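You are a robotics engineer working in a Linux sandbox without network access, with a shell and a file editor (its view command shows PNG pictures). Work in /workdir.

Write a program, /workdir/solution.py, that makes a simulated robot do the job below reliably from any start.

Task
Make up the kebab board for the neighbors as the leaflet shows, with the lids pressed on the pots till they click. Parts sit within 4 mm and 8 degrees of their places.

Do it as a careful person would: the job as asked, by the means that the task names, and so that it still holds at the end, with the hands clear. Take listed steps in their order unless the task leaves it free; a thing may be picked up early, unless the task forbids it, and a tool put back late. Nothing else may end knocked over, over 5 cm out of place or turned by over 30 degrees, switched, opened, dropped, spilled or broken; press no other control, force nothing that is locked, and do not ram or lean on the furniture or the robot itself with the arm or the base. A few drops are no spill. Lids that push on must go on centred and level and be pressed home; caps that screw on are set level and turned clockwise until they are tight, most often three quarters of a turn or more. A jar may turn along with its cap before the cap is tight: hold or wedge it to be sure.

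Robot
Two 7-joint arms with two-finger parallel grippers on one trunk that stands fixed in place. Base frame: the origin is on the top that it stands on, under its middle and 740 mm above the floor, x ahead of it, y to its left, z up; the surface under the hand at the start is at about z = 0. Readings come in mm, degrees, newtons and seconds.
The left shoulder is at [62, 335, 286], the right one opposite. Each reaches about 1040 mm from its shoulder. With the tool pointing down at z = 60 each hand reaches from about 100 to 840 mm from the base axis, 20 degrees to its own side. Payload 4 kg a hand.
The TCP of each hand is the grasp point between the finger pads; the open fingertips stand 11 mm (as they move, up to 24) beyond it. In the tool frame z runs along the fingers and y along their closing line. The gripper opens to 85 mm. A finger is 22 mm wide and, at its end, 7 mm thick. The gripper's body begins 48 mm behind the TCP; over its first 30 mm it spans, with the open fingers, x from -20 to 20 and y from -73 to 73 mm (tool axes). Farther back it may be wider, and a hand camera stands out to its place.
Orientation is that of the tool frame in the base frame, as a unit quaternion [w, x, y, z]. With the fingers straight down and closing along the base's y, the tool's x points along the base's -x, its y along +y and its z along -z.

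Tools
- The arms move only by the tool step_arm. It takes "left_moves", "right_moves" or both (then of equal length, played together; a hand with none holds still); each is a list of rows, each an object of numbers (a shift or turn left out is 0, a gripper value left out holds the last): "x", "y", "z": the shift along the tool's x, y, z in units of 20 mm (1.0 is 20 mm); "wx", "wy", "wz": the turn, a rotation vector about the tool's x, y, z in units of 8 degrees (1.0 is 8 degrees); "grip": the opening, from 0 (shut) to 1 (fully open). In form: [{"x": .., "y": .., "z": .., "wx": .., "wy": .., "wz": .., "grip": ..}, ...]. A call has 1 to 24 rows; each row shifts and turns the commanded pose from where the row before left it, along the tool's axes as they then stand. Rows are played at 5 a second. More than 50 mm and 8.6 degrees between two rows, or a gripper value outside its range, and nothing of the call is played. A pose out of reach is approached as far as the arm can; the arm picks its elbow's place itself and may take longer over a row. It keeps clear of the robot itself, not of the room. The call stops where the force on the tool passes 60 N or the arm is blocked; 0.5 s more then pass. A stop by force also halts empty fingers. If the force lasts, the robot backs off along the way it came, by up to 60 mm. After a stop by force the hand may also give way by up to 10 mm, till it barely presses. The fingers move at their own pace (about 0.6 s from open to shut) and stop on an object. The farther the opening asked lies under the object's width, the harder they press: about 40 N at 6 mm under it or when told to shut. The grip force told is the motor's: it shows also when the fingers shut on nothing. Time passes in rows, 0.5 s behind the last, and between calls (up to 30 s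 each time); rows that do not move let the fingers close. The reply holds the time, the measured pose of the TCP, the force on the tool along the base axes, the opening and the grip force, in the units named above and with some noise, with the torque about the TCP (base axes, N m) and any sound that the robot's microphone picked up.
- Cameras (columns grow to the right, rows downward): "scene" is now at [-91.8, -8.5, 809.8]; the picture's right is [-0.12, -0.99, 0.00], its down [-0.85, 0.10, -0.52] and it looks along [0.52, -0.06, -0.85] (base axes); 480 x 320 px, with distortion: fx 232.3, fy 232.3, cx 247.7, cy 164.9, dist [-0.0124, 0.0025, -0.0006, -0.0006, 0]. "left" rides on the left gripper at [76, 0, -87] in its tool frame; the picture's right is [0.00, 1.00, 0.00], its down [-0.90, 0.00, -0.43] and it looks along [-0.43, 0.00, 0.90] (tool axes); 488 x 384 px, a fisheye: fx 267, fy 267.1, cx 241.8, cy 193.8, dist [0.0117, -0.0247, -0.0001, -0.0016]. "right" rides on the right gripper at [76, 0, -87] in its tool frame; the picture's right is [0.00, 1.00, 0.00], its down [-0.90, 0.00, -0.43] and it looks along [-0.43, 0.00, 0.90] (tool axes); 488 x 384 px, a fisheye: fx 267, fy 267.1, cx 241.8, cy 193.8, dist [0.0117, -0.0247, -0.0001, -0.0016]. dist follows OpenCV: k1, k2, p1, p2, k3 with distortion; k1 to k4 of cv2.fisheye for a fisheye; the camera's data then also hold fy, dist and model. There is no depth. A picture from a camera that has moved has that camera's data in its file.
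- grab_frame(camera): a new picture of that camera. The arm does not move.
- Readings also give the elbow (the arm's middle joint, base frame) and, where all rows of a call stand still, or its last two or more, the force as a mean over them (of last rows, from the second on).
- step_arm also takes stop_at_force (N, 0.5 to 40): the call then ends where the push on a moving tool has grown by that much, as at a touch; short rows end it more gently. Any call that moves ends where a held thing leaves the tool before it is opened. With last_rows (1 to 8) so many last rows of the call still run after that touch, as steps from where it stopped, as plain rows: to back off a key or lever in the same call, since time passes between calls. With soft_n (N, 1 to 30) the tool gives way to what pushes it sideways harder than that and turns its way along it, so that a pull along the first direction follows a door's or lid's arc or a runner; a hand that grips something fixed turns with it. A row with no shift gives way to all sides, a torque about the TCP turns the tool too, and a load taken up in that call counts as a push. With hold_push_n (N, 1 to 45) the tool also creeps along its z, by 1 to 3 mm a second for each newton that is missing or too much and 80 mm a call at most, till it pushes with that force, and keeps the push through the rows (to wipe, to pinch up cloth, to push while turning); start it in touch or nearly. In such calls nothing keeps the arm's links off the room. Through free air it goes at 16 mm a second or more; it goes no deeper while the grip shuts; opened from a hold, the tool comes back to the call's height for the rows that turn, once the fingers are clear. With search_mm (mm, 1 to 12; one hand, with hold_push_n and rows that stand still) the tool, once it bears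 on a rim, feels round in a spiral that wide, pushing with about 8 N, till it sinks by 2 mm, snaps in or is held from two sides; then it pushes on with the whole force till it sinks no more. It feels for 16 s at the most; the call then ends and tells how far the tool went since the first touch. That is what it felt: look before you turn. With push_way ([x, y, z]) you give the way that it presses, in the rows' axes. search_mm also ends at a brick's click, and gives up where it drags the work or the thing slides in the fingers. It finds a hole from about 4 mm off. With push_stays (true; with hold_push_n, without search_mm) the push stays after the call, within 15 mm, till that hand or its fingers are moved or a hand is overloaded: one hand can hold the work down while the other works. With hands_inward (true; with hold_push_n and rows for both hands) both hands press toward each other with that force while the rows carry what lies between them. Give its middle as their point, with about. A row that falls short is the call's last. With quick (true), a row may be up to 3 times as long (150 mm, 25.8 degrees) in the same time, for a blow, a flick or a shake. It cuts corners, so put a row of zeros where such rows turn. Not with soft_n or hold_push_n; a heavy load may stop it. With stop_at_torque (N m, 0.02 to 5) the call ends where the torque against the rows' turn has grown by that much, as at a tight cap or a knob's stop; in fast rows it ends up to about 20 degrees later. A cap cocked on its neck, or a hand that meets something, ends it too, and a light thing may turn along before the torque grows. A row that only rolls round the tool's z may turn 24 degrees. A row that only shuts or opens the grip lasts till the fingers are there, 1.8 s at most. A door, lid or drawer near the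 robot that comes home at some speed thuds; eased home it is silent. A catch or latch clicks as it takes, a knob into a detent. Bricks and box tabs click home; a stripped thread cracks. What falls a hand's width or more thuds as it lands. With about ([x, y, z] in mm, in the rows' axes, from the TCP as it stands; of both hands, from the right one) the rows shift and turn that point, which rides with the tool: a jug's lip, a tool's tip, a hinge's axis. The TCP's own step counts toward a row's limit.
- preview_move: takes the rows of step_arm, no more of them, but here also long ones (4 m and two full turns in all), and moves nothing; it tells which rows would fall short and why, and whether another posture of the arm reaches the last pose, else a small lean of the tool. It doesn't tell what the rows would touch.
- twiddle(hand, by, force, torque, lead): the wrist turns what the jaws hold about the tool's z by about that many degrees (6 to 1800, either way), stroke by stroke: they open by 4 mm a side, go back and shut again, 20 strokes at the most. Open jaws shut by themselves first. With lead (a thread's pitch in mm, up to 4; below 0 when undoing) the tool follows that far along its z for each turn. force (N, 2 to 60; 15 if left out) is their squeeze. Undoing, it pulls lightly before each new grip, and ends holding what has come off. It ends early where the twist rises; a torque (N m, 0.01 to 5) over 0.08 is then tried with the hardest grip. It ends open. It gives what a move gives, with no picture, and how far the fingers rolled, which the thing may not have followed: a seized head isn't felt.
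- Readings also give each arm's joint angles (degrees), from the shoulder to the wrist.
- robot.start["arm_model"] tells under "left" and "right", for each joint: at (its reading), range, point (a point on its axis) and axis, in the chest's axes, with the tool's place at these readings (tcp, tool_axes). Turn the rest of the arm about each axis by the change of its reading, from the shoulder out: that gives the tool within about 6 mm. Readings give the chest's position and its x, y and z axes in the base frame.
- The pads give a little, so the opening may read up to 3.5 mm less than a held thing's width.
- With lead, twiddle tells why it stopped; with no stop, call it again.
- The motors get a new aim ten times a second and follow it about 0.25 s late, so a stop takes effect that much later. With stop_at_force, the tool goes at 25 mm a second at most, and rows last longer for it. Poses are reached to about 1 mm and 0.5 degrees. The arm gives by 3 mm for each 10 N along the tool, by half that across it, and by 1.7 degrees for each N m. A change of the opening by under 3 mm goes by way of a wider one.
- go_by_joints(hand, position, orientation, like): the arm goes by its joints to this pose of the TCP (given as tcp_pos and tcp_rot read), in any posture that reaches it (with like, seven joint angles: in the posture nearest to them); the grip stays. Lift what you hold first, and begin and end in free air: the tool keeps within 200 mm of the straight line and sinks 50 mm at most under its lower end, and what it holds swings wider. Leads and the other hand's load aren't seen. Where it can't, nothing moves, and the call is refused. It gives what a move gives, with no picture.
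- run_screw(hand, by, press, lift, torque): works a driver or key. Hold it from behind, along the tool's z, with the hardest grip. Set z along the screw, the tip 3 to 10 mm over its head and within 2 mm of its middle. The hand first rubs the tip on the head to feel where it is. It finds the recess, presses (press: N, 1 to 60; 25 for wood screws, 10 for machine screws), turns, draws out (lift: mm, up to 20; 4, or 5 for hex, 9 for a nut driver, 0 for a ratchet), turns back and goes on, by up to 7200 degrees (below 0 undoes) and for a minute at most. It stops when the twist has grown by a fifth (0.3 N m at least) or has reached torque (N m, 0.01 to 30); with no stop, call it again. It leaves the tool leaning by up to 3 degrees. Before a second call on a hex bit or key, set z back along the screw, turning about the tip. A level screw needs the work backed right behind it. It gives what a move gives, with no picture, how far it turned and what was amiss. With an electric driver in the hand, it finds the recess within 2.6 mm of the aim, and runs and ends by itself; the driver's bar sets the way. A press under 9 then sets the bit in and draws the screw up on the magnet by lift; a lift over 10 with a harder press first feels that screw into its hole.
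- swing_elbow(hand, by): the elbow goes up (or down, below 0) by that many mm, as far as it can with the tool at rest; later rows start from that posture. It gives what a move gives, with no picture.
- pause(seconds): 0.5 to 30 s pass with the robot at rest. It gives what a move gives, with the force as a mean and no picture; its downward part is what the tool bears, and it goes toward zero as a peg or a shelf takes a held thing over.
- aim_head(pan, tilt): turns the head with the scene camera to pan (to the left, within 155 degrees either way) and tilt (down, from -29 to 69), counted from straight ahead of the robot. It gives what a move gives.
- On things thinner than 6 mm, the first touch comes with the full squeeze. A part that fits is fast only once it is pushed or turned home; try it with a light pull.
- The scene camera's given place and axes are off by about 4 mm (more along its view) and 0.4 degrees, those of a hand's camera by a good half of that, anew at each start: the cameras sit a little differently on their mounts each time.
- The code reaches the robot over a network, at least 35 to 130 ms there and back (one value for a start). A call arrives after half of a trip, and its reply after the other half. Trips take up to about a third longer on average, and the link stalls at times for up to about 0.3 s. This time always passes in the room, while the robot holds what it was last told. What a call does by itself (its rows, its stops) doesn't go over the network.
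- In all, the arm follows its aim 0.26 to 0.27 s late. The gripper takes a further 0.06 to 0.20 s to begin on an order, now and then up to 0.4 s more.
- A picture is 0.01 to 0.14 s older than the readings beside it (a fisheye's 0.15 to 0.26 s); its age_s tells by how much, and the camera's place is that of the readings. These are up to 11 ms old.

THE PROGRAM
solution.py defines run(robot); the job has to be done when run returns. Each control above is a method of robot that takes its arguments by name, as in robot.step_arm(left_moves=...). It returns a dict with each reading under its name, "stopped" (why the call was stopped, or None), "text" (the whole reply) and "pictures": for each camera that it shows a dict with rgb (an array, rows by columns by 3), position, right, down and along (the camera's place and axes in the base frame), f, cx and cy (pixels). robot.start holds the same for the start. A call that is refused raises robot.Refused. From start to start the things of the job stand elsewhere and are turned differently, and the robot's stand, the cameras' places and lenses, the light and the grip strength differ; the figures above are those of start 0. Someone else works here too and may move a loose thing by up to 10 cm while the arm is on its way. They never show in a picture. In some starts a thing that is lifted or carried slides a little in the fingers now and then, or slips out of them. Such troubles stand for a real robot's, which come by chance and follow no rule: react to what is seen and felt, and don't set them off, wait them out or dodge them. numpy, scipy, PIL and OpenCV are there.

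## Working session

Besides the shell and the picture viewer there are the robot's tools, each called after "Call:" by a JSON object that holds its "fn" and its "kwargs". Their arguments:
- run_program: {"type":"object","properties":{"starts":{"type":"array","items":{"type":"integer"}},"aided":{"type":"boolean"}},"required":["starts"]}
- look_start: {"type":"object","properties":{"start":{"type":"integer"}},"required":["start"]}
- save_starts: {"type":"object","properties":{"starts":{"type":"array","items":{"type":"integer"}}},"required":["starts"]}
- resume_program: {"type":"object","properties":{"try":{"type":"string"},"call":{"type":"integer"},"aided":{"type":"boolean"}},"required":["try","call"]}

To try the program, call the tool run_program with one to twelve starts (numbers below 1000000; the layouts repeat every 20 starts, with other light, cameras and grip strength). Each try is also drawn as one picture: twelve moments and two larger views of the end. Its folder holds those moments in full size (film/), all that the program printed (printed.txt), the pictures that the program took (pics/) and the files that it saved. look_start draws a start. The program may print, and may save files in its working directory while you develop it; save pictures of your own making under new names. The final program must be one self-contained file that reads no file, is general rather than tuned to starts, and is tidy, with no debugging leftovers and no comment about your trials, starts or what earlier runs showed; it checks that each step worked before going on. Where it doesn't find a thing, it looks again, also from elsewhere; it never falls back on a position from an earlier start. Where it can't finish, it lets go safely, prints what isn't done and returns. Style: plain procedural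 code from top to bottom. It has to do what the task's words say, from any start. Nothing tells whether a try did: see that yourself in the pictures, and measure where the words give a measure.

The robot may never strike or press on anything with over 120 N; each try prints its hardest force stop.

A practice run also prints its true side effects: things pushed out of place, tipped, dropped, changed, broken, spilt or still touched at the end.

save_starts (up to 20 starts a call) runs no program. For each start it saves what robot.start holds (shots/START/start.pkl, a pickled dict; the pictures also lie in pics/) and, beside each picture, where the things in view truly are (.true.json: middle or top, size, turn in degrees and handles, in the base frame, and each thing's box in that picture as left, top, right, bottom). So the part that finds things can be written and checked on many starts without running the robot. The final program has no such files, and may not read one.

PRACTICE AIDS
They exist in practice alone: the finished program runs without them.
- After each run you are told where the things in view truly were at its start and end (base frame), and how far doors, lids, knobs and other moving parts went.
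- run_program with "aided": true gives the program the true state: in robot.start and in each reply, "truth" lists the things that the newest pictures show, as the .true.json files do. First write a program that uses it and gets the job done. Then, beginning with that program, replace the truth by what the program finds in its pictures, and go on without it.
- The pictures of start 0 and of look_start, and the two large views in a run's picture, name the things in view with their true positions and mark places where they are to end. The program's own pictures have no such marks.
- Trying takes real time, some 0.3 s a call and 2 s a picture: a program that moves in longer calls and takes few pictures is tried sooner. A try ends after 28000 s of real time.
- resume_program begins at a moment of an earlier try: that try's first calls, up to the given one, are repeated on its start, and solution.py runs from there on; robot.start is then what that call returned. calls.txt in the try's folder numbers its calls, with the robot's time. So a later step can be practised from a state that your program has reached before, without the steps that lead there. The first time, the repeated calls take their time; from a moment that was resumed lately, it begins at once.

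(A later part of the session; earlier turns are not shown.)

Call:
{"fn": "run_program", "kwargs": {"starts": [1,2,3,4,5,6,7,8,9,10], "aided": true}}

```text
start 1: the program ran to its end; ended at 605 s after 448 calls; force stops 0; side effects: none; picture: runs/013_start1/film.png
truly, at the start (base frame, mm): serving board middle [293.0, -230.0, 14.0], turned -91.0 degrees; skewer rest middle [492.0, 179.0, 31.0], turned -82.0 degrees; skewer rest middle [532.0, 185.0, 31.0], turned -82.0 degrees; lamb kebab middle [326.0, 208.0, 17.0], turned -4.0 degrees; lamb kebab middle [276.0, 288.0, 13.0], turned 14.0 degrees; lamb kebab middle [295.0, 86.0, 17.0], turned 7.0 degrees; lamb kebab middle [644.0, 157.0, 13.0], turned -104.0 degrees; rice pot middle [275.0, -623.0, 21.0], turned -90.0 degrees; toasted pita middle [451.0, -476.0, 47.0], turned -90.0 degrees; tzatziki pot middle [102.0, -650.0, 21.0], turned -59.0 degrees; toasted pita middle [450.0, -576.0, 47.0], turned -90.0 degrees; harissa pot middle [374.0, -574.0, 21.0], turned 93.0 degrees; toasted pita middle [450.0, -676.0, 47.0], turned -90.0 degrees; pot lid middle [603.0, -652.0, 5.0], turned 101.0 degrees; pot lid middle [309.0, -737.0, 5.0], turned 42.0 degrees; pot lid middle [644.0, -526.0, 5.0], turned 46.0 degrees
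truly, at the end (base frame, mm): serving board middle [293.0, -230.0, 14.0], turned -91.0 degrees; skewer rest middle [371.0, -139.0, 39.0], turned -91.0 degrees; skewer rest middle [221.0, -136.0, 39.0], turned -91.0 degrees; lamb kebab middle [295.0, -163.0, 56.0], turned -1.0 degrees; lamb kebab middle [295.0, -113.0, 56.0], turned -1.0 degrees; lamb kebab middle [296.0, -213.0, 56.0], turned -1.0 degrees; lamb kebab middle [295.0, -63.0, 56.0], turned -1.0 degrees; rice pot middle [220.0, -287.0, 40.0], turned 14.0 degrees; toasted pita middle [289.0, -382.0, 47.0], turned -92.0 degrees; tzatziki pot middle [291.0, -289.0, 40.0], turned -32.0 degrees; toasted pita middle [218.0, -380.0, 47.0], turned -91.0 degrees; harissa pot middle [364.0, -292.0, 40.0], turned 134.0 degrees; toasted pita middle [362.0, -384.0, 47.0], turned -91.0 degrees; pot lid middle [550.0, -479.0, 5.0], turned 30.0 degrees; pot lid middle [220.0, -287.0, 59.0], turned 135.0 degrees; pot lid middle [291.0, -289.0, 59.0], turned -152.0 degrees

start 2: the program ran to its end; ended at 607 s after 453 calls; force stops 0; side effects: none; picture: runs/013_start2/film.png
truly, at the start (base frame, mm): serving board middle [307.0, 180.0, 14.0], turned -90.0 degrees; skewer rest middle [441.0, 550.0, 31.0], turned -98.0 degrees; skewer rest middle [480.0, 544.0, 31.0], turned -98.0 degrees; lamb kebab middle [235.0, 599.0, 17.0], turned 0.0 degrees; lamb kebab middle [621.0, 511.0, 13.0], turned -88.0 degrees; lamb kebab middle [199.0, 519.0, 17.0], turned -172.0 degrees; lamb kebab middle [240.0, 440.0, 17.0], turned 4.0 degrees; rice pot middle [124.0, -25.0, 21.0], turned 43.0 degrees; toasted pita middle [486.0, -109.0, 47.0], turned -92.0 degrees; tzatziki pot middle [189.0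, -132.0, 21.0], turned -98.0 degrees; toasted pita middle [482.0, -209.0, 47.0], turned -92.0 degrees; harissa pot middle [366.0, -262.0, 21.0], turned 133.0 degrees; toasted pita middle [479.0, -309.0, 47.0], turned -92.0 degrees; pot lid middle [650.0, -107.0, 5.0], turned -6.0 degrees; pot lid middle [207.0, -237.0, 5.0], turned 143.0 degrees; pot lid middle [345.0, -121.0, 5.0], turned -75.0 degrees
truly, at the end (base frame, mm): serving board middle [307.0, 180.0, 14.0], turned -90.0 degrees; skewer rest middle [383.0, 272.0, 39.0], turned -91.0 degrees; skewer rest middle [232.0, 273.0, 39.0], turned 90.0 degrees; lamb kebab middle [306.0, 197.0, 56.0], turned 0.0 degrees; lamb kebab middle [307.0, 297.0, 56.0], turned 0.0 degrees; lamb kebab middle [309.0, 347.0, 56.0], turned 0.0 degrees; lamb kebab middle [308.0, 247.0, 56.0], turned 0.0 degrees; rice pot middle [233.0, 121.0, 40.0], turned 30.0 degrees; toasted pita middle [378.0, 27.0, 47.0], turned -90.0 degrees; tzatziki pot middle [306.0, 120.0, 40.0], turned -105.0 degrees; toasted pita middle [305.0, 27.0, 47.0], turned -90.0 degrees; harissa pot middle [379.0, 120.0, 40.0], turned 134.0 degrees; toasted pita middle [234.0, 29.0, 47.0], turned 90.0 degrees; pot lid middle [379.0, 120.0, 59.0], turned 30.0 degrees; pot lid middle [306.0, 120.0, 59.0], turned -166.0 degrees; pot lid middle [233.0, 121.0, 59.0], turned -121.0 degrees

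start 3: the program ran to its end; ended at 588 s after 443 calls; force stops 0; side effects: none; picture: runs/013_start3/film.png
truly, at the start (base frame, mm): serving board middle [293.0, 47.0, 14.0], turned -90.0 degrees; skewer rest middle [529.0, 377.0, 31.0], turned -53.0 degrees; skewer rest middle [561.0, 401.0, 31.0], turned -53.0 degrees; lamb kebab middle [277.0, 485.0, 17.0], turned -8.0 degrees; lamb kebab middle [271.0, 432.0, 17.0], turned -7.0 degrees; lamb kebab middle [265.0, 380.0, 17.0], turned -5.0 degrees; lamb kebab middle [260.0, 327.0, 17.0], turned -4.0 degrees; rice pot middle [306.0, -342.0, 21.0], turned -178.0 degrees; toasted pita middle [393.0, -227.0, 47.0], turned -87.0 degrees; tzatziki pot middle [207.0, -308.0, 21.0], turned -117.0 degrees; toasted pita middle [399.0, -327.0, 47.0], turned -87.0 degrees; harissa pot middle [99.0, -436.0, 21.0], turned 164.0 degrees; toasted pita middle [405.0, -427.0, 47.0], turned -87.0 degrees; pot lid middle [580.0, -287.0, 5.0], turned -90.0 degrees; pot lid middle [223.0, -409.0, 5.0], turned -116.0 degrees; pot lid middle [307.0, -208.0, 5.0], turned 166.0 degrees
truly, at the end (base frame, mm): serving board middle [293.0, 47.0, 14.0], turned -90.0 degrees; skewer rest middle [369.0, 139.0, 39.0], turned -90.0 degrees; skewer rest middle [218.0, 140.0, 39.0], turned 89.0 degrees; lamb kebab middle [294.0, 65.0, 56.0], turned -1.0 degrees; lamb kebab middle [293.0, 115.0, 56.0], turned -1.0 degrees; lamb kebab middle [295.0, 165.0, 56.0], turned -1.0 degrees; lamb kebab middle [293.0, 215.0, 56.0], turned -1.0 degrees; rice pot middle [221.0, -11.0, 40.0], turned 105.0 degrees; toasted pita middle [292.0, -105.0, 47.0], turned -90.0 degrees; tzatziki pot middle [292.0, -13.0,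 40.0], turned -75.0 degrees; toasted pita middle [220.0, -104.0, 47.0], turned -90.0 degrees; harissa pot middle [366.0, -13.0, 40.0], turned 179.0 degrees; toasted pita middle [364.0, -105.0, 47.0], turned -90.0 degrees; pot lid middle [292.0, -13.0, 59.0], turned -31.0 degrees; pot lid middle [366.0, -13.0, 59.0], turned -136.0 degrees; pot lid middle [221.0, -11.0, 59.0], turned 165.0 degrees

start 4: the program ran to its end; ended at 622 s after 448 calls; force stops 0; side effects: none; picture: runs/013_start4/film.png
truly, at the start (base frame, mm): serving board middle [313.0, -212.0, 14.0], turned -88.0 degrees; skewer rest middle [511.0, 119.0, 31.0], turned -92.0 degrees; skewer rest middle [551.0, 117.0, 31.0], turned -92.0 degrees; lamb kebab middle [303.0, 211.0, 17.0], turned -4.0 degrees; lamb kebab middle [301.0, 158.0, 17.0], turned -3.0 degrees; lamb kebab middle [365.0, 275.0, 13.0], turned 179.0 degrees; lamb kebab middle [297.0, 52.0, 17.0], turned 0.0 degrees; rice pot middle [147.0, -663.0, 21.0], turned 74.0 degrees; toasted pita middle [433.0, -534.0, 47.0], turned -86.0 degrees; tzatziki pot middle [334.0, -607.0, 21.0], turned -59.0 degrees; toasted pita middle [440.0, -633.0, 47.0], turned -86.0 degrees; harissa pot middle [194.0, -498.0, 21.0], turned 177.0 degrees; toasted pita middle [447.0, -733.0, 47.0], turned -86.0 degrees; pot lid middle [534.0, -620.0, 5.0], turned -131.0 degrees; pot lid middle [226.0, -668.0, 5.0], turned 1.0 degrees; pot lid middle [296.0, -467.0, 5.0], turned -93.0 degrees
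truly, at the end (base frame, mm): serving board middle [313.0, -212.0, 14.0], turned -88.0 degrees; skewer rest middle [385.0, -117.0, 39.0], turned -88.0 degrees; skewer rest middle [234.0, -123.0, 39.0], turned 92.0 degrees; lamb kebab middle [308.0, -95.0, 56.0], turned 2.0 degrees; lamb kebab middle [310.0, -145.0, 56.0], turned 2.0 degrees; lamb kebab middle [306.0, -45.0, 56.0], turned 2.0 degrees; lamb kebab middle [311.0, -195.0, 56.0], turned 2.0 degrees; rice pot middle [242.0, -276.0, 40.0], turned 77.0 degrees; toasted pita middle [317.0, -364.0, 47.0], turned -88.0 degrees; tzatziki pot middle [316.0, -273.0, 40.0], turned -28.0 degrees; toasted pita middle [247.0, -366.0, 47.0], turned -88.0 degrees; harissa pot middle [385.0, -269.0, 40.0], turned -163.0 degrees; toasted pita middle [390.0, -362.0, 47.0], turned -88.0 degrees; pot lid middle [242.0, -276.0, 59.0], turned -28.0 degrees; pot lid middle [385.0, -269.0, 59.0], turned 63.0 degrees; pot lid middle [316.0, -273.0, 59.0], turned -44.0 degrees

start 5: the program ran to its end; ended at 640 s after 472 calls; force stops 0; side effects: none; picture: runs/013_start5/film.png
truly, at the start (base frame, mm): serving board middle [290.0, 29.0, 14.0], turned -87.0 degrees; skewer rest middle [466.0, 372.0, 31.0], turned -92.0 degrees; skewer rest middle [506.0, 371.0, 31.0], turned -92.0 degrees; lamb kebab middle [285.0, 461.0, 17.0], turned -2.0 degrees; lamb kebab middle [371.0, 537.0, 13.0], turned 10.0 degrees; lamb kebab middle [285.0, 356.0, 17.0], turned 1.0 degrees; lamb kebab middle [285.0, 303.0, 17.0], turned 2.0 degrees; rice pot middle [156.0, -436.0, 21.0], turned 35.0 degrees; toasted pita middle [420.0, -240.0, 47.0], turned -90.0 degrees; tzatziki pot middle [325.0, -341.0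, 21.0], turned -106.0 degrees; toasted pita middle [420.0, -340.0, 47.0], turned -90.0 degrees; harissa pot middle [305.0, -246.0, 21.0], turned -135.0 degrees; toasted pita middle [420.0, -440.0, 47.0], turned -90.0 degrees; pot lid middle [159.0, -271.0, 5.0], turned -111.0 degrees; pot lid middle [528.0, -362.0, 5.0], turned -38.0 degrees; pot lid middle [523.0, -261.0, 5.0], turned 17.0 degrees
truly, at the end (base frame, mm): serving board middle [290.0, 29.0, 14.0], turned -87.0 degrees; skewer rest middle [360.0, 126.0, 39.0], turned -87.0 degrees; skewer rest middle [210.0, 117.0, 39.0], turned -87.0 degrees; lamb kebab middle [285.0, 96.0, 56.0], turned 3.0 degrees; lamb kebab middle [288.0, 46.0, 56.0], turned 3.0 degrees; lamb kebab middle [283.0, 146.0, 56.0], turned 3.0 degrees; lamb kebab middle [280.0, 196.0, 56.0], turned 3.0 degrees; rice pot middle [220.0, -34.0, 40.0], turned 63.0 degrees; toasted pita middle [371.0, -118.0, 47.0], turned -86.0 degrees; tzatziki pot middle [292.0, -29.0, 40.0], turned -86.0 degrees; toasted pita middle [226.0, -127.0, 47.0], turned -86.0 degrees; harissa pot middle [364.0, -27.0, 40.0], turned -162.0 degrees; toasted pita middle [299.0, -122.0, 47.0], turned 93.0 degrees; pot lid middle [364.0, -27.0, 59.0], turned -101.0 degrees; pot lid middle [220.0, -34.0, 59.0], turned 93.0 degrees; pot lid middle [292.0, -29.0, 59.0], turned 108.0 degrees

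start 6: the program ran to its end; ended at 690 s after 455 calls; force stops 0; side effects: none; picture: runs/013_start6/film.png
truly, at the start (base frame, mm): serving board middle [336.0, -18.0, 14.0], turned 94.0 degrees; skewer rest middle [493.0, 353.0, 31.0], turned -89.0 degrees; skewer rest middle [533.0, 353.0, 31.0], turned -89.0 degrees; lamb kebab middle [305.0, 485.0, 13.0], turned -179.0 degrees; lamb kebab middle [335.0, 359.0, 17.0], turned -1.0 degrees; lamb kebab middle [335.0, 306.0, 17.0], turned 1.0 degrees; lamb kebab middle [300.0, 254.0, 17.0], turned -179.0 degrees; rice pot middle [402.0, -297.0, 21.0], turned 83.0 degrees; toasted pita middle [479.0, -299.0, 47.0], turned -88.0 degrees; tzatziki pot middle [374.0, -405.0, 21.0], turned -154.0 degrees; toasted pita middle [483.0, -399.0, 47.0], turned -88.0 degrees; harissa pot middle [101.0, -227.0, 21.0], turned 135.0 degrees; toasted pita middle [487.0, -499.0, 47.0], turned -88.0 degrees; pot lid middle [238.0, -434.0, 5.0], turned 89.0 degrees; pot lid middle [589.0, -308.0, 5.0], turned -123.0 degrees; pot lid middle [348.0, -521.0, 5.0], turned 14.0 degrees
truly, at the end (base frame, mm): serving board middle [336.0, -18.0, 14.0], turned 94.0 degrees; skewer rest middle [266.0, -115.0, 39.0], turned -86.0 degrees; skewer rest middle [417.0, -106.0, 39.0], turned -86.0 degrees; lamb kebab middle [348.0, -185.0, 56.0], turned -176.0 degrees; lamb kebab middle [337.0, -35.0, 56.0], turned -176.0 degrees; lamb kebab middle [342.0, -135.0, 56.0], turned -176.0 degrees; lamb kebab middle [342.0, -85.0, 56.0], turned -176.0 degrees; rice pot middle [405.0, 47.0, 40.0], turned 123.0 degrees; toasted pita middle [255.0, 130.0, 47.0], turned 94.0 degrees; tzatziki pot middle [332.0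, 43.0, 40.0], turned -116.0 degrees; toasted pita middle [327.0, 133.0, 47.0], turned -86.0 degrees; harissa pot middle [51.0, -224.0, 24.0], turned 99.0 degrees; toasted pita middle [398.0, 138.0, 47.0], turned -86.0 degrees; pot lid middle [238.0, -434.0, 5.0], turned 89.0 degrees; pot lid middle [332.0, 43.0, 59.0], turned -27.0 degrees; pot lid middle [405.0, 47.0, 59.0], turned -176.0 degrees

start 7: the program ran to its end; ended at 664 s after 486 calls; force stops 0; side effects: none; picture: runs/013_start7/film.png
truly, at the start (base frame, mm): serving board middle [292.0, -122.0, 14.0], turned -85.0 degrees; skewer rest middle [534.0, 259.0, 31.0], turned -95.0 degrees; skewer rest middle [574.0, 255.0, 31.0], turned -95.0 degrees; lamb kebab middle [302.0, 386.0, 13.0], turned 5.0 degrees; lamb kebab middle [360.0, 273.0, 17.0], turned -10.0 degrees; lamb kebab middle [338.0, 198.0, 17.0], turned 1.0 degrees; lamb kebab middle [338.0, 145.0, 17.0], turned 2.0 degrees; rice pot middle [78.0, -493.0, 21.0], turned 164.0 degrees; toasted pita middle [494.0, -405.0, 47.0], turned -95.0 degrees; tzatziki pot middle [375.0, -396.0, 21.0], turned 49.0 degrees; toasted pita middle [486.0, -504.0, 47.0], turned -95.0 degrees; harissa pot middle [213.0, -406.0, 21.0], turned -74.0 degrees; toasted pita middle [478.0, -604.0, 47.0], turned -95.0 degrees; pot lid middle [314.0, -571.0, 5.0], turned 87.0 degrees; pot lid middle [189.0, -630.0, 5.0], turned -166.0 degrees; pot lid middle [683.0, -493.0, 5.0], turned -71.0 degrees
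truly, at the end (base frame, mm): serving board middle [292.0, -122.0, 14.0], turned -85.0 degrees; skewer rest middle [359.0, -23.0, 39.0], turned -85.0 degrees; skewer rest middle [210.0, -36.0, 39.0], turned -85.0 degrees; lamb kebab middle [278.0, 45.0, 56.0], turned 5.0 degrees; lamb kebab middle [285.0, -5.0, 56.0], turned 5.0 degrees; lamb kebab middle [288.0, -55.0, 56.0], turned 5.0 degrees; lamb kebab middle [291.0, -104.0, 56.0], turned 5.0 degrees; rice pot middle [225.0, -187.0, 40.0], turned -100.0 degrees; toasted pita middle [305.0, -274.0, 47.0], turned -85.0 degrees; tzatziki pot middle [292.0, -183.0, 47.0], turned 76.0 degrees; toasted pita middle [232.0, -280.0, 47.0], turned -85.0 degrees; harissa pot middle [370.0, -175.0, 40.0], turned -55.0 degrees; toasted pita middle [378.0, -268.0, 47.0], turned -85.0 degrees; pot lid middle [225.0, -187.0, 59.0], turned 140.0 degrees; pot lid middle [370.0, -175.0, 59.0], turned 5.0 degrees; pot lid middle [683.0, -493.0, 5.0], turned -71.0 degrees

start 8: the program ran to its end; ended at 635 s after 437 calls; force stops 0; side effects: none; picture: runs/013_start8/film.png
truly, at the start (base frame, mm): serving board middle [316.0, 97.0, 14.0], turned -90.0 degrees; skewer rest middle [531.0, 426.0, 31.0], turned -87.0 degrees; skewer rest middle [570.0, 428.0, 31.0], turned -87.0 degrees; lamb kebab middle [284.0, 556.0, 17.0], turned -5.0 degrees; lamb kebab middle [281.0, 504.0, 17.0], turned -4.0 degrees; lamb kebab middle [279.0, 451.0, 17.0], turned -2.0 degrees; lamb kebab middle [276.0, 398.0, 17.0], turned -1.0 degrees; rice pot middle [202.0, -184.0, 21.0], turned 45.0 degrees; toasted pita middle [458.0, -211.0, 47.0], turned -86.0 degrees; tzatziki pot middle [369.0, -379.0, 21.0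], turned -63.0 degrees; toasted pita middle [464.0, -310.0, 47.0], turned -86.0 degrees; harissa pot middle [292.0, -183.0, 21.0], turned 42.0 degrees; toasted pita middle [471.0, -410.0, 47.0], turned -86.0 degrees; pot lid middle [187.0, -362.0, 5.0], turned 134.0 degrees; pot lid middle [349.0, -276.0, 5.0], turned 11.0 degrees; pot lid middle [598.0, -279.0, 5.0], turned -9.0 degrees
truly, at the end (base frame, mm): serving board middle [316.0, 97.0, 14.0], turned -90.0 degrees; skewer rest middle [392.0, 189.0, 39.0], turned -90.0 degrees; skewer rest middle [242.0, 190.0, 39.0], turned 90.0 degrees; lamb kebab middle [315.0, 114.0, 56.0], turned 0.0 degrees; lamb kebab middle [315.0, 164.0, 56.0], turned 0.0 degrees; lamb kebab middle [317.0, 214.0, 56.0], turned 0.0 degrees; lamb kebab middle [317.0, 264.0, 56.0], turned 0.0 degrees; rice pot middle [243.0, 38.0, 40.0], turned 1.0 degrees; toasted pita middle [388.0, -55.0, 47.0], turned -90.0 degrees; tzatziki pot middle [251.0, -339.0, 21.0], turned -128.0 degrees; toasted pita middle [243.0, -55.0, 47.0], turned -90.0 degrees; harissa pot middle [387.0, 37.0, 40.0], turned 29.0 degrees; toasted pita middle [316.0, -54.0, 47.0], turned 90.0 degrees; pot lid middle [387.0, 37.0, 59.0], turned 89.0 degrees; pot lid middle [243.0, 38.0, 59.0], turned 60.0 degrees; pot lid middle [598.0, -279.0, 5.0], turned -9.0 degrees

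start 9: the program ran to its end; ended at 605 s after 445 calls; force stops 0; side effects: none; picture: runs/013_start9/film.png
truly, at the start (base frame, mm): serving board middle [345.0, -10.0, 14.0], turned -87.0 degrees; skewer rest middle [569.0, 343.0, 31.0], turned -97.0 degrees; skewer rest middle [609.0, 338.0, 31.0], turned -97.0 degrees; lamb kebab middle [335.0, 411.0, 17.0], turned -2.0 degrees; lamb kebab middle [335.0, 358.0, 17.0], turned -1.0 degrees; lamb kebab middle [273.0, 291.0, 17.0], turned 178.0 degrees; lamb kebab middle [387.0, 486.0, 13.0], turned 168.0 degrees; rice pot middle [302.0, -489.0, 21.0], turned -88.0 degrees; toasted pita middle [496.0, -324.0, 47.0], turned -88.0 degrees; tzatziki pot middle [388.0, -411.0, 21.0], turned 47.0 degrees; toasted pita middle [500.0, -424.0, 47.0], turned -88.0 degrees; harissa pot middle [357.0, -307.0, 21.0], turned 127.0 degrees; toasted pita middle [503.0, -524.0, 47.0], turned -88.0 degrees; pot lid middle [140.0, -234.0, 5.0], turned 108.0 degrees; pot lid middle [225.0, -404.0, 5.0], turned 169.0 degrees; pot lid middle [627.0, -400.0, 5.0], turned 131.0 degrees
truly, at the end (base frame, mm): serving board middle [345.0, -10.0, 14.0], turned -87.0 degrees; skewer rest middle [416.0, 86.0, 39.0], turned -87.0 degrees; skewer rest middle [266.0, 78.0, 39.0], turned -87.0 degrees; lamb kebab middle [339.0, 107.0, 56.0], turned 3.0 degrees; lamb kebab middle [342.0, 57.0, 56.0], turned 3.0 degrees; lamb kebab middle [336.0, 157.0, 56.0], turned 3.0 degrees; lamb kebab middle [343.0, 7.0, 56.0], turned 3.0 degrees; rice pot middle [275.0, -72.0, 40.0], turned -87.0 degrees; toasted pita middle [353.0, -163.0, 47.0], turned -87.0 degrees; tzatziki pot middle [347.0, -70.0, 40.0],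 turned 167.0 degrees; toasted pita middle [424.0, -159.0, 47.0], turned -87.0 degrees; harissa pot middle [420.0, -67.0, 40.0], turned -177.0 degrees; toasted pita middle [281.0, -166.0, 47.0], turned -87.0 degrees; pot lid middle [347.0, -70.0, 59.0], turned 121.0 degrees; pot lid middle [420.0, -67.0, 59.0], turned 139.0 degrees; pot lid middle [275.0, -72.0, 59.0], turned 167.0 degrees

start 10: the program ran to its end; ended at 594 s after 456 calls; force stops 0; side effects: none; picture: runs/013_start10/film.png
truly, at the start (base frame, mm): serving board middle [330.0, 84.0, 14.0], turned -89.0 degrees; skewer rest middle [517.0, 443.0, 31.0], turned -98.0 degrees; skewer rest middle [556.0, 437.0, 31.0], turned -98.0 degrees; lamb kebab middle [280.0, 534.0, 17.0], turned -6.0 degrees; lamb kebab middle [322.0, 467.0, 17.0], turned -11.0 degrees; lamb kebab middle [313.0, 415.0, 17.0], turned -10.0 degrees; lamb kebab middle [303.0, 363.0, 17.0], turned -8.0 degrees; rice pot middle [565.0, -285.0, 21.0], turned -79.0 degrees; toasted pita middle [452.0, -200.0, 47.0], turned -86.0 degrees; tzatziki pot middle [203.0, -358.0, 21.0], turned -176.0 degrees; toasted pita middle [459.0, -300.0, 47.0], turned -86.0 degrees; harissa pot middle [133.0, -217.0, 21.0], turned -144.0 degrees; toasted pita middle [467.0, -400.0, 47.0], turned -86.0 degrees; pot lid middle [310.0, -409.0, 5.0], turned -55.0 degrees; pot lid middle [244.0, -220.0, 5.0], turned 7.0 degrees; pot lid middle [343.0, -216.0, 5.0], turned 5.0 degrees
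truly, at the end (base frame, mm): serving board middle [330.0, 84.0, 14.0], turned -89.0 degrees; skewer rest middle [403.0, 177.0, 39.0], turned -89.0 degrees; skewer rest middle [254.0, 175.0, 39.0], turned -89.0 degrees; lamb kebab middle [330.0, 101.0, 56.0], turned 1.0 degrees; lamb kebab middle [328.0, 151.0, 56.0], turned 1.0 degrees; lamb kebab middle [329.0, 201.0, 56.0], turned 1.0 degrees; lamb kebab middle [328.0, 251.0, 56.0], turned 1.0 degrees; rice pot middle [260.0, 22.0, 40.0], turned 31.0 degrees; toasted pita middle [405.0, -67.0, 47.0], turned -89.0 degrees; tzatziki pot middle [330.0, 24.0, 40.0], turned 133.0 degrees; toasted pita middle [261.0, -70.0, 47.0], turned -89.0 degrees; harissa pot middle [404.0, 27.0, 40.0], turned -119.0 degrees; toasted pita middle [333.0, -68.0, 47.0], turned 91.0 degrees; pot lid middle [310.0, -409.0, 5.0], turned -55.0 degrees; pot lid middle [404.0, 27.0, 59.0], turned 46.0 degrees; pot lid middle [260.0, 22.0, 59.0], turned -73.0 degrees
```

```bash
cd /workdir; for s in 1 2 3 4 5 6 7 8 9 10; do echo == $s; grep 'LOST\|ODD\|GAVE\|REFUSED\|!!\|Error\|end;\|-> False\|-> None' runs/013_start$s/log.txt | grep -v 'snap' | sed "s/'size.*\], 'yaw/'yaw/; s/the commanded pose is now the measured one//" | cut -c1-170 | head -24; done
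```

```text
== 1
[283 t397 p57]  pick -> None
[286 t400 p58]  pick -> None
[325 t447 p65] deliver/travel/fly !! stopped (right hand): the held thing left the tool; 
[325 t450 p65]  deliver -> False gap 0.0 [ 451.4 -476.7  148.6   96.9    5.4] [-59  40 -57 101  33  60 -92]
[326 t452 p65] LOST lid [ 451.4 -476.7  148.6]
[329 t456 p66] ODD {'name': 'pot lid', 'centre': [550.0, -479.0, 5.0], 'yaw': 30.0, 'tilt': 180, 'foot_top_z': [0.0, 10.0]}
[365 t507 p74] GAVE UP lost
[448 t605 p90] end; cpu 21 wall 1107
== 2
[232 t336 p47]  pick -> None
[235 t339 p48]  pick -> None
[453 t607 p89] end; cpu 17 wall 1115
== 3
[443 t588 p86] end; cpu 19 wall 1065
== 4
[430 t603 p84]  deliver -> False gap 9.3 [ 245.6 -368.3  118.2   91.7   30.4] [-87  34 -56 135   4  42 -60]
[448 t622 p88] end; cpu 18 wall 1138
== 5
[221 t316 p45]  deliver -> False gap 52.3 [223.3 -35.1 100.9 153.3  35.7] [  1  46 -47 116  -1  43 -68]
[232 t326 p47]  deliver -> False gap 52.3 [223.2 -36.8  99.5 153.2  35.5] [  2  44 -45 116  -3  43 -65]
[472 t640 p91] end; cpu 19 wall 1118
== 6
[60 t123 p14]  deliver -> False gap 8.0 [ 266.  -109.5  117.4   93.9   10.7] [ 33  38 -43 104  34  40  -7]
[277 t422 p54] pick/pick/withdraw !! stopped in row 3 (left hand): the held thing left the tool; 
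[278 t425 p54] LOST harissa [ 101.6 -214.5  142.9]
[282 t440 p55] ODD {'name': 'harissa pot', 'centre': [51.0, -224.0, 24.0], 'yaw': 99.0, 'tilt': 83, 'foot_top_z': [-15.0, 64.0]}
[292 t467 p58] GAVE UP lost
[371 t577 p72]  deliver -> False gap 9.1 [254.5 128.  117.3 -86.1   0.1] [ 42  44 -41  90  33  57   0]
[382 t588 p74]  deliver -> False gap 9.1 [254.9 127.2 117.5 -86.1   0.2] [ 42  44 -41  90  33  57   0]
[455 t690 p88] end; cpu 18 wall 1167
== 7
[167 t266 p34]  deliver -> False gap 29.4 [283.6  -5.  103.6   5.    2.2] [ 25  37 -47 111  40  47  79]
[178 t277 p36]  deliver -> False gap 29.4 [283.2  -5.1 102.5   5.2   3. ] [ 24  38 -49 112  43  48  76]
[189 t288 p38]  deliver -> False gap 29.4 [281.6  -4.5 100.9   4.6   2.9] [ 25  38 -49 112  43  48  76]
[200 t299 p40]  deliver -> False gap 29.4 [283.9  -3.9 101.    4.9   3. ] [ 24  38 -49 112  44  48  75]
[200 t299 p40] GAVE UP the kebab would not go in
[205 t308 p41] ODD {'name': 'lamb kebab', 'centre': [285.0, -4.0, 56.0], 'yaw': 5.0, 'tilt': 5, 'foot_top_z': [41.0, 70.0]}
[233 t349 p46] ODD {'name': 'lamb kebab', 'centre': [285.0, -5.0, 56.0], 'yaw': 5.0, 'tilt': 5, 'foot_top_z': [41.0, 70.0]}
[264 t389 p52]  pick -> None
[267 t392 p53]  pick -> None
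[289 t418 p57]  deliver -> False gap 52.6 [ 293.1 -183.2  103.  -160.1   10.4] [ -7  33 -52 123  30  49 -45]
[300 t429 p59]  deliver -> False gap 52.6 [ 291.9 -180.9  100.6 -160.    13.2] [ -7  36 -52 121  29  51 -44]
[311 t440 p61]  deliver -> False gap 52.6 [ 292.7 -183.9  100.5 -160.     8.7] [ -7  32 -51 125  31  46 -45]
[322 t451 p63]  deliver -> False gap 52.6 [ 292.2 -182.1   91.4 -160.     7.4] [ -7  34 -52 127  35  44 -50]
[322 t451 p63] GAVE UP the tzatziki would not go in
[327 t457 p64] ODD {'name': 'tzatziki pot', 'centre': [292.0, -183.0, 47.0], 'yaw': 76.0, 'tilt': 26, 'foot_top_z': [12.0, 82.0]}
[486 t664 p94] end; cpu 19 wall 1204
== 8
[59 t118 p14]  deliver -> False gap 7.6 [390.6 190.6  98.2 -90.3   1.4] [   0   28  -29  120   22   35 -134]
[215 t323 p44]  pick -> None
[218 t325 p45]  pick -> None
[259 t385 p52] deliver/travel/fly !! stopped (right hand): the held thing left the tool; 
[259 t388 p52]  deliver -> False gap 0.0 [ 350.  -197.8  204.   124.7    0.1] [ -33   30  -81  116   34   63 -119]
[260 t389 p52] LOST tzatziki [ 350.  -197.8  204. ]
[263 t392 p53] ODD {'name': 'tzatziki pot', 'centre': [251.0, -339.0, 21.0], 'yaw': -128.0, 'tilt': 180, 'foot_top_z': [0.0, 42.0]}
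[272 t406 p56] GAVE UP lost
[437 t635 p87] end; cpu 17 wall 1133
== 9
[445 t605 p86] end; cpu 17 wall 1070
== 10
[58 t108 p14]  deliver -> False gap 8.1 [402.6 176.4 102.7  90.9   0.6] [  2  30 -30 115  24  40  41]
[257 t361 p51]  deliver -> False gap 50.8 [ 327.8   23.6  100.9 -178.5   10.7] [ 15  41 -42 102  23  53 -68]
[268 t371 p53]  deliver -> False gap 50.8 [ 328.9   23.8  100.6 -178.2   11.1] [ 15  42 -43 102  23  54 -68]
[279 t381 p55]  deliver -> False gap 50.8 [ 328.8   23.8  101.3 -178.7   11.1] [ 15  42 -43 102  23  54 -68]
[290 t391 p57]  deliver -> False gap 50.8 [ 328.5   25.2  100.6 -178.4   10.9] [ 15  41 -42 102  22  53 -68]
[290 t391 p57] GAVE UP the tzatziki would not go in
[295 t397 p58] ODD {'name': 'tzatziki pot', 'centre': [330.0, 24.0, 40.0], 'yaw': 133.0, 'tilt': 0, 'foot_top_z': [19.0, 61.0]}
[456 t594 p88] end; cpu 16 wall 1069
```

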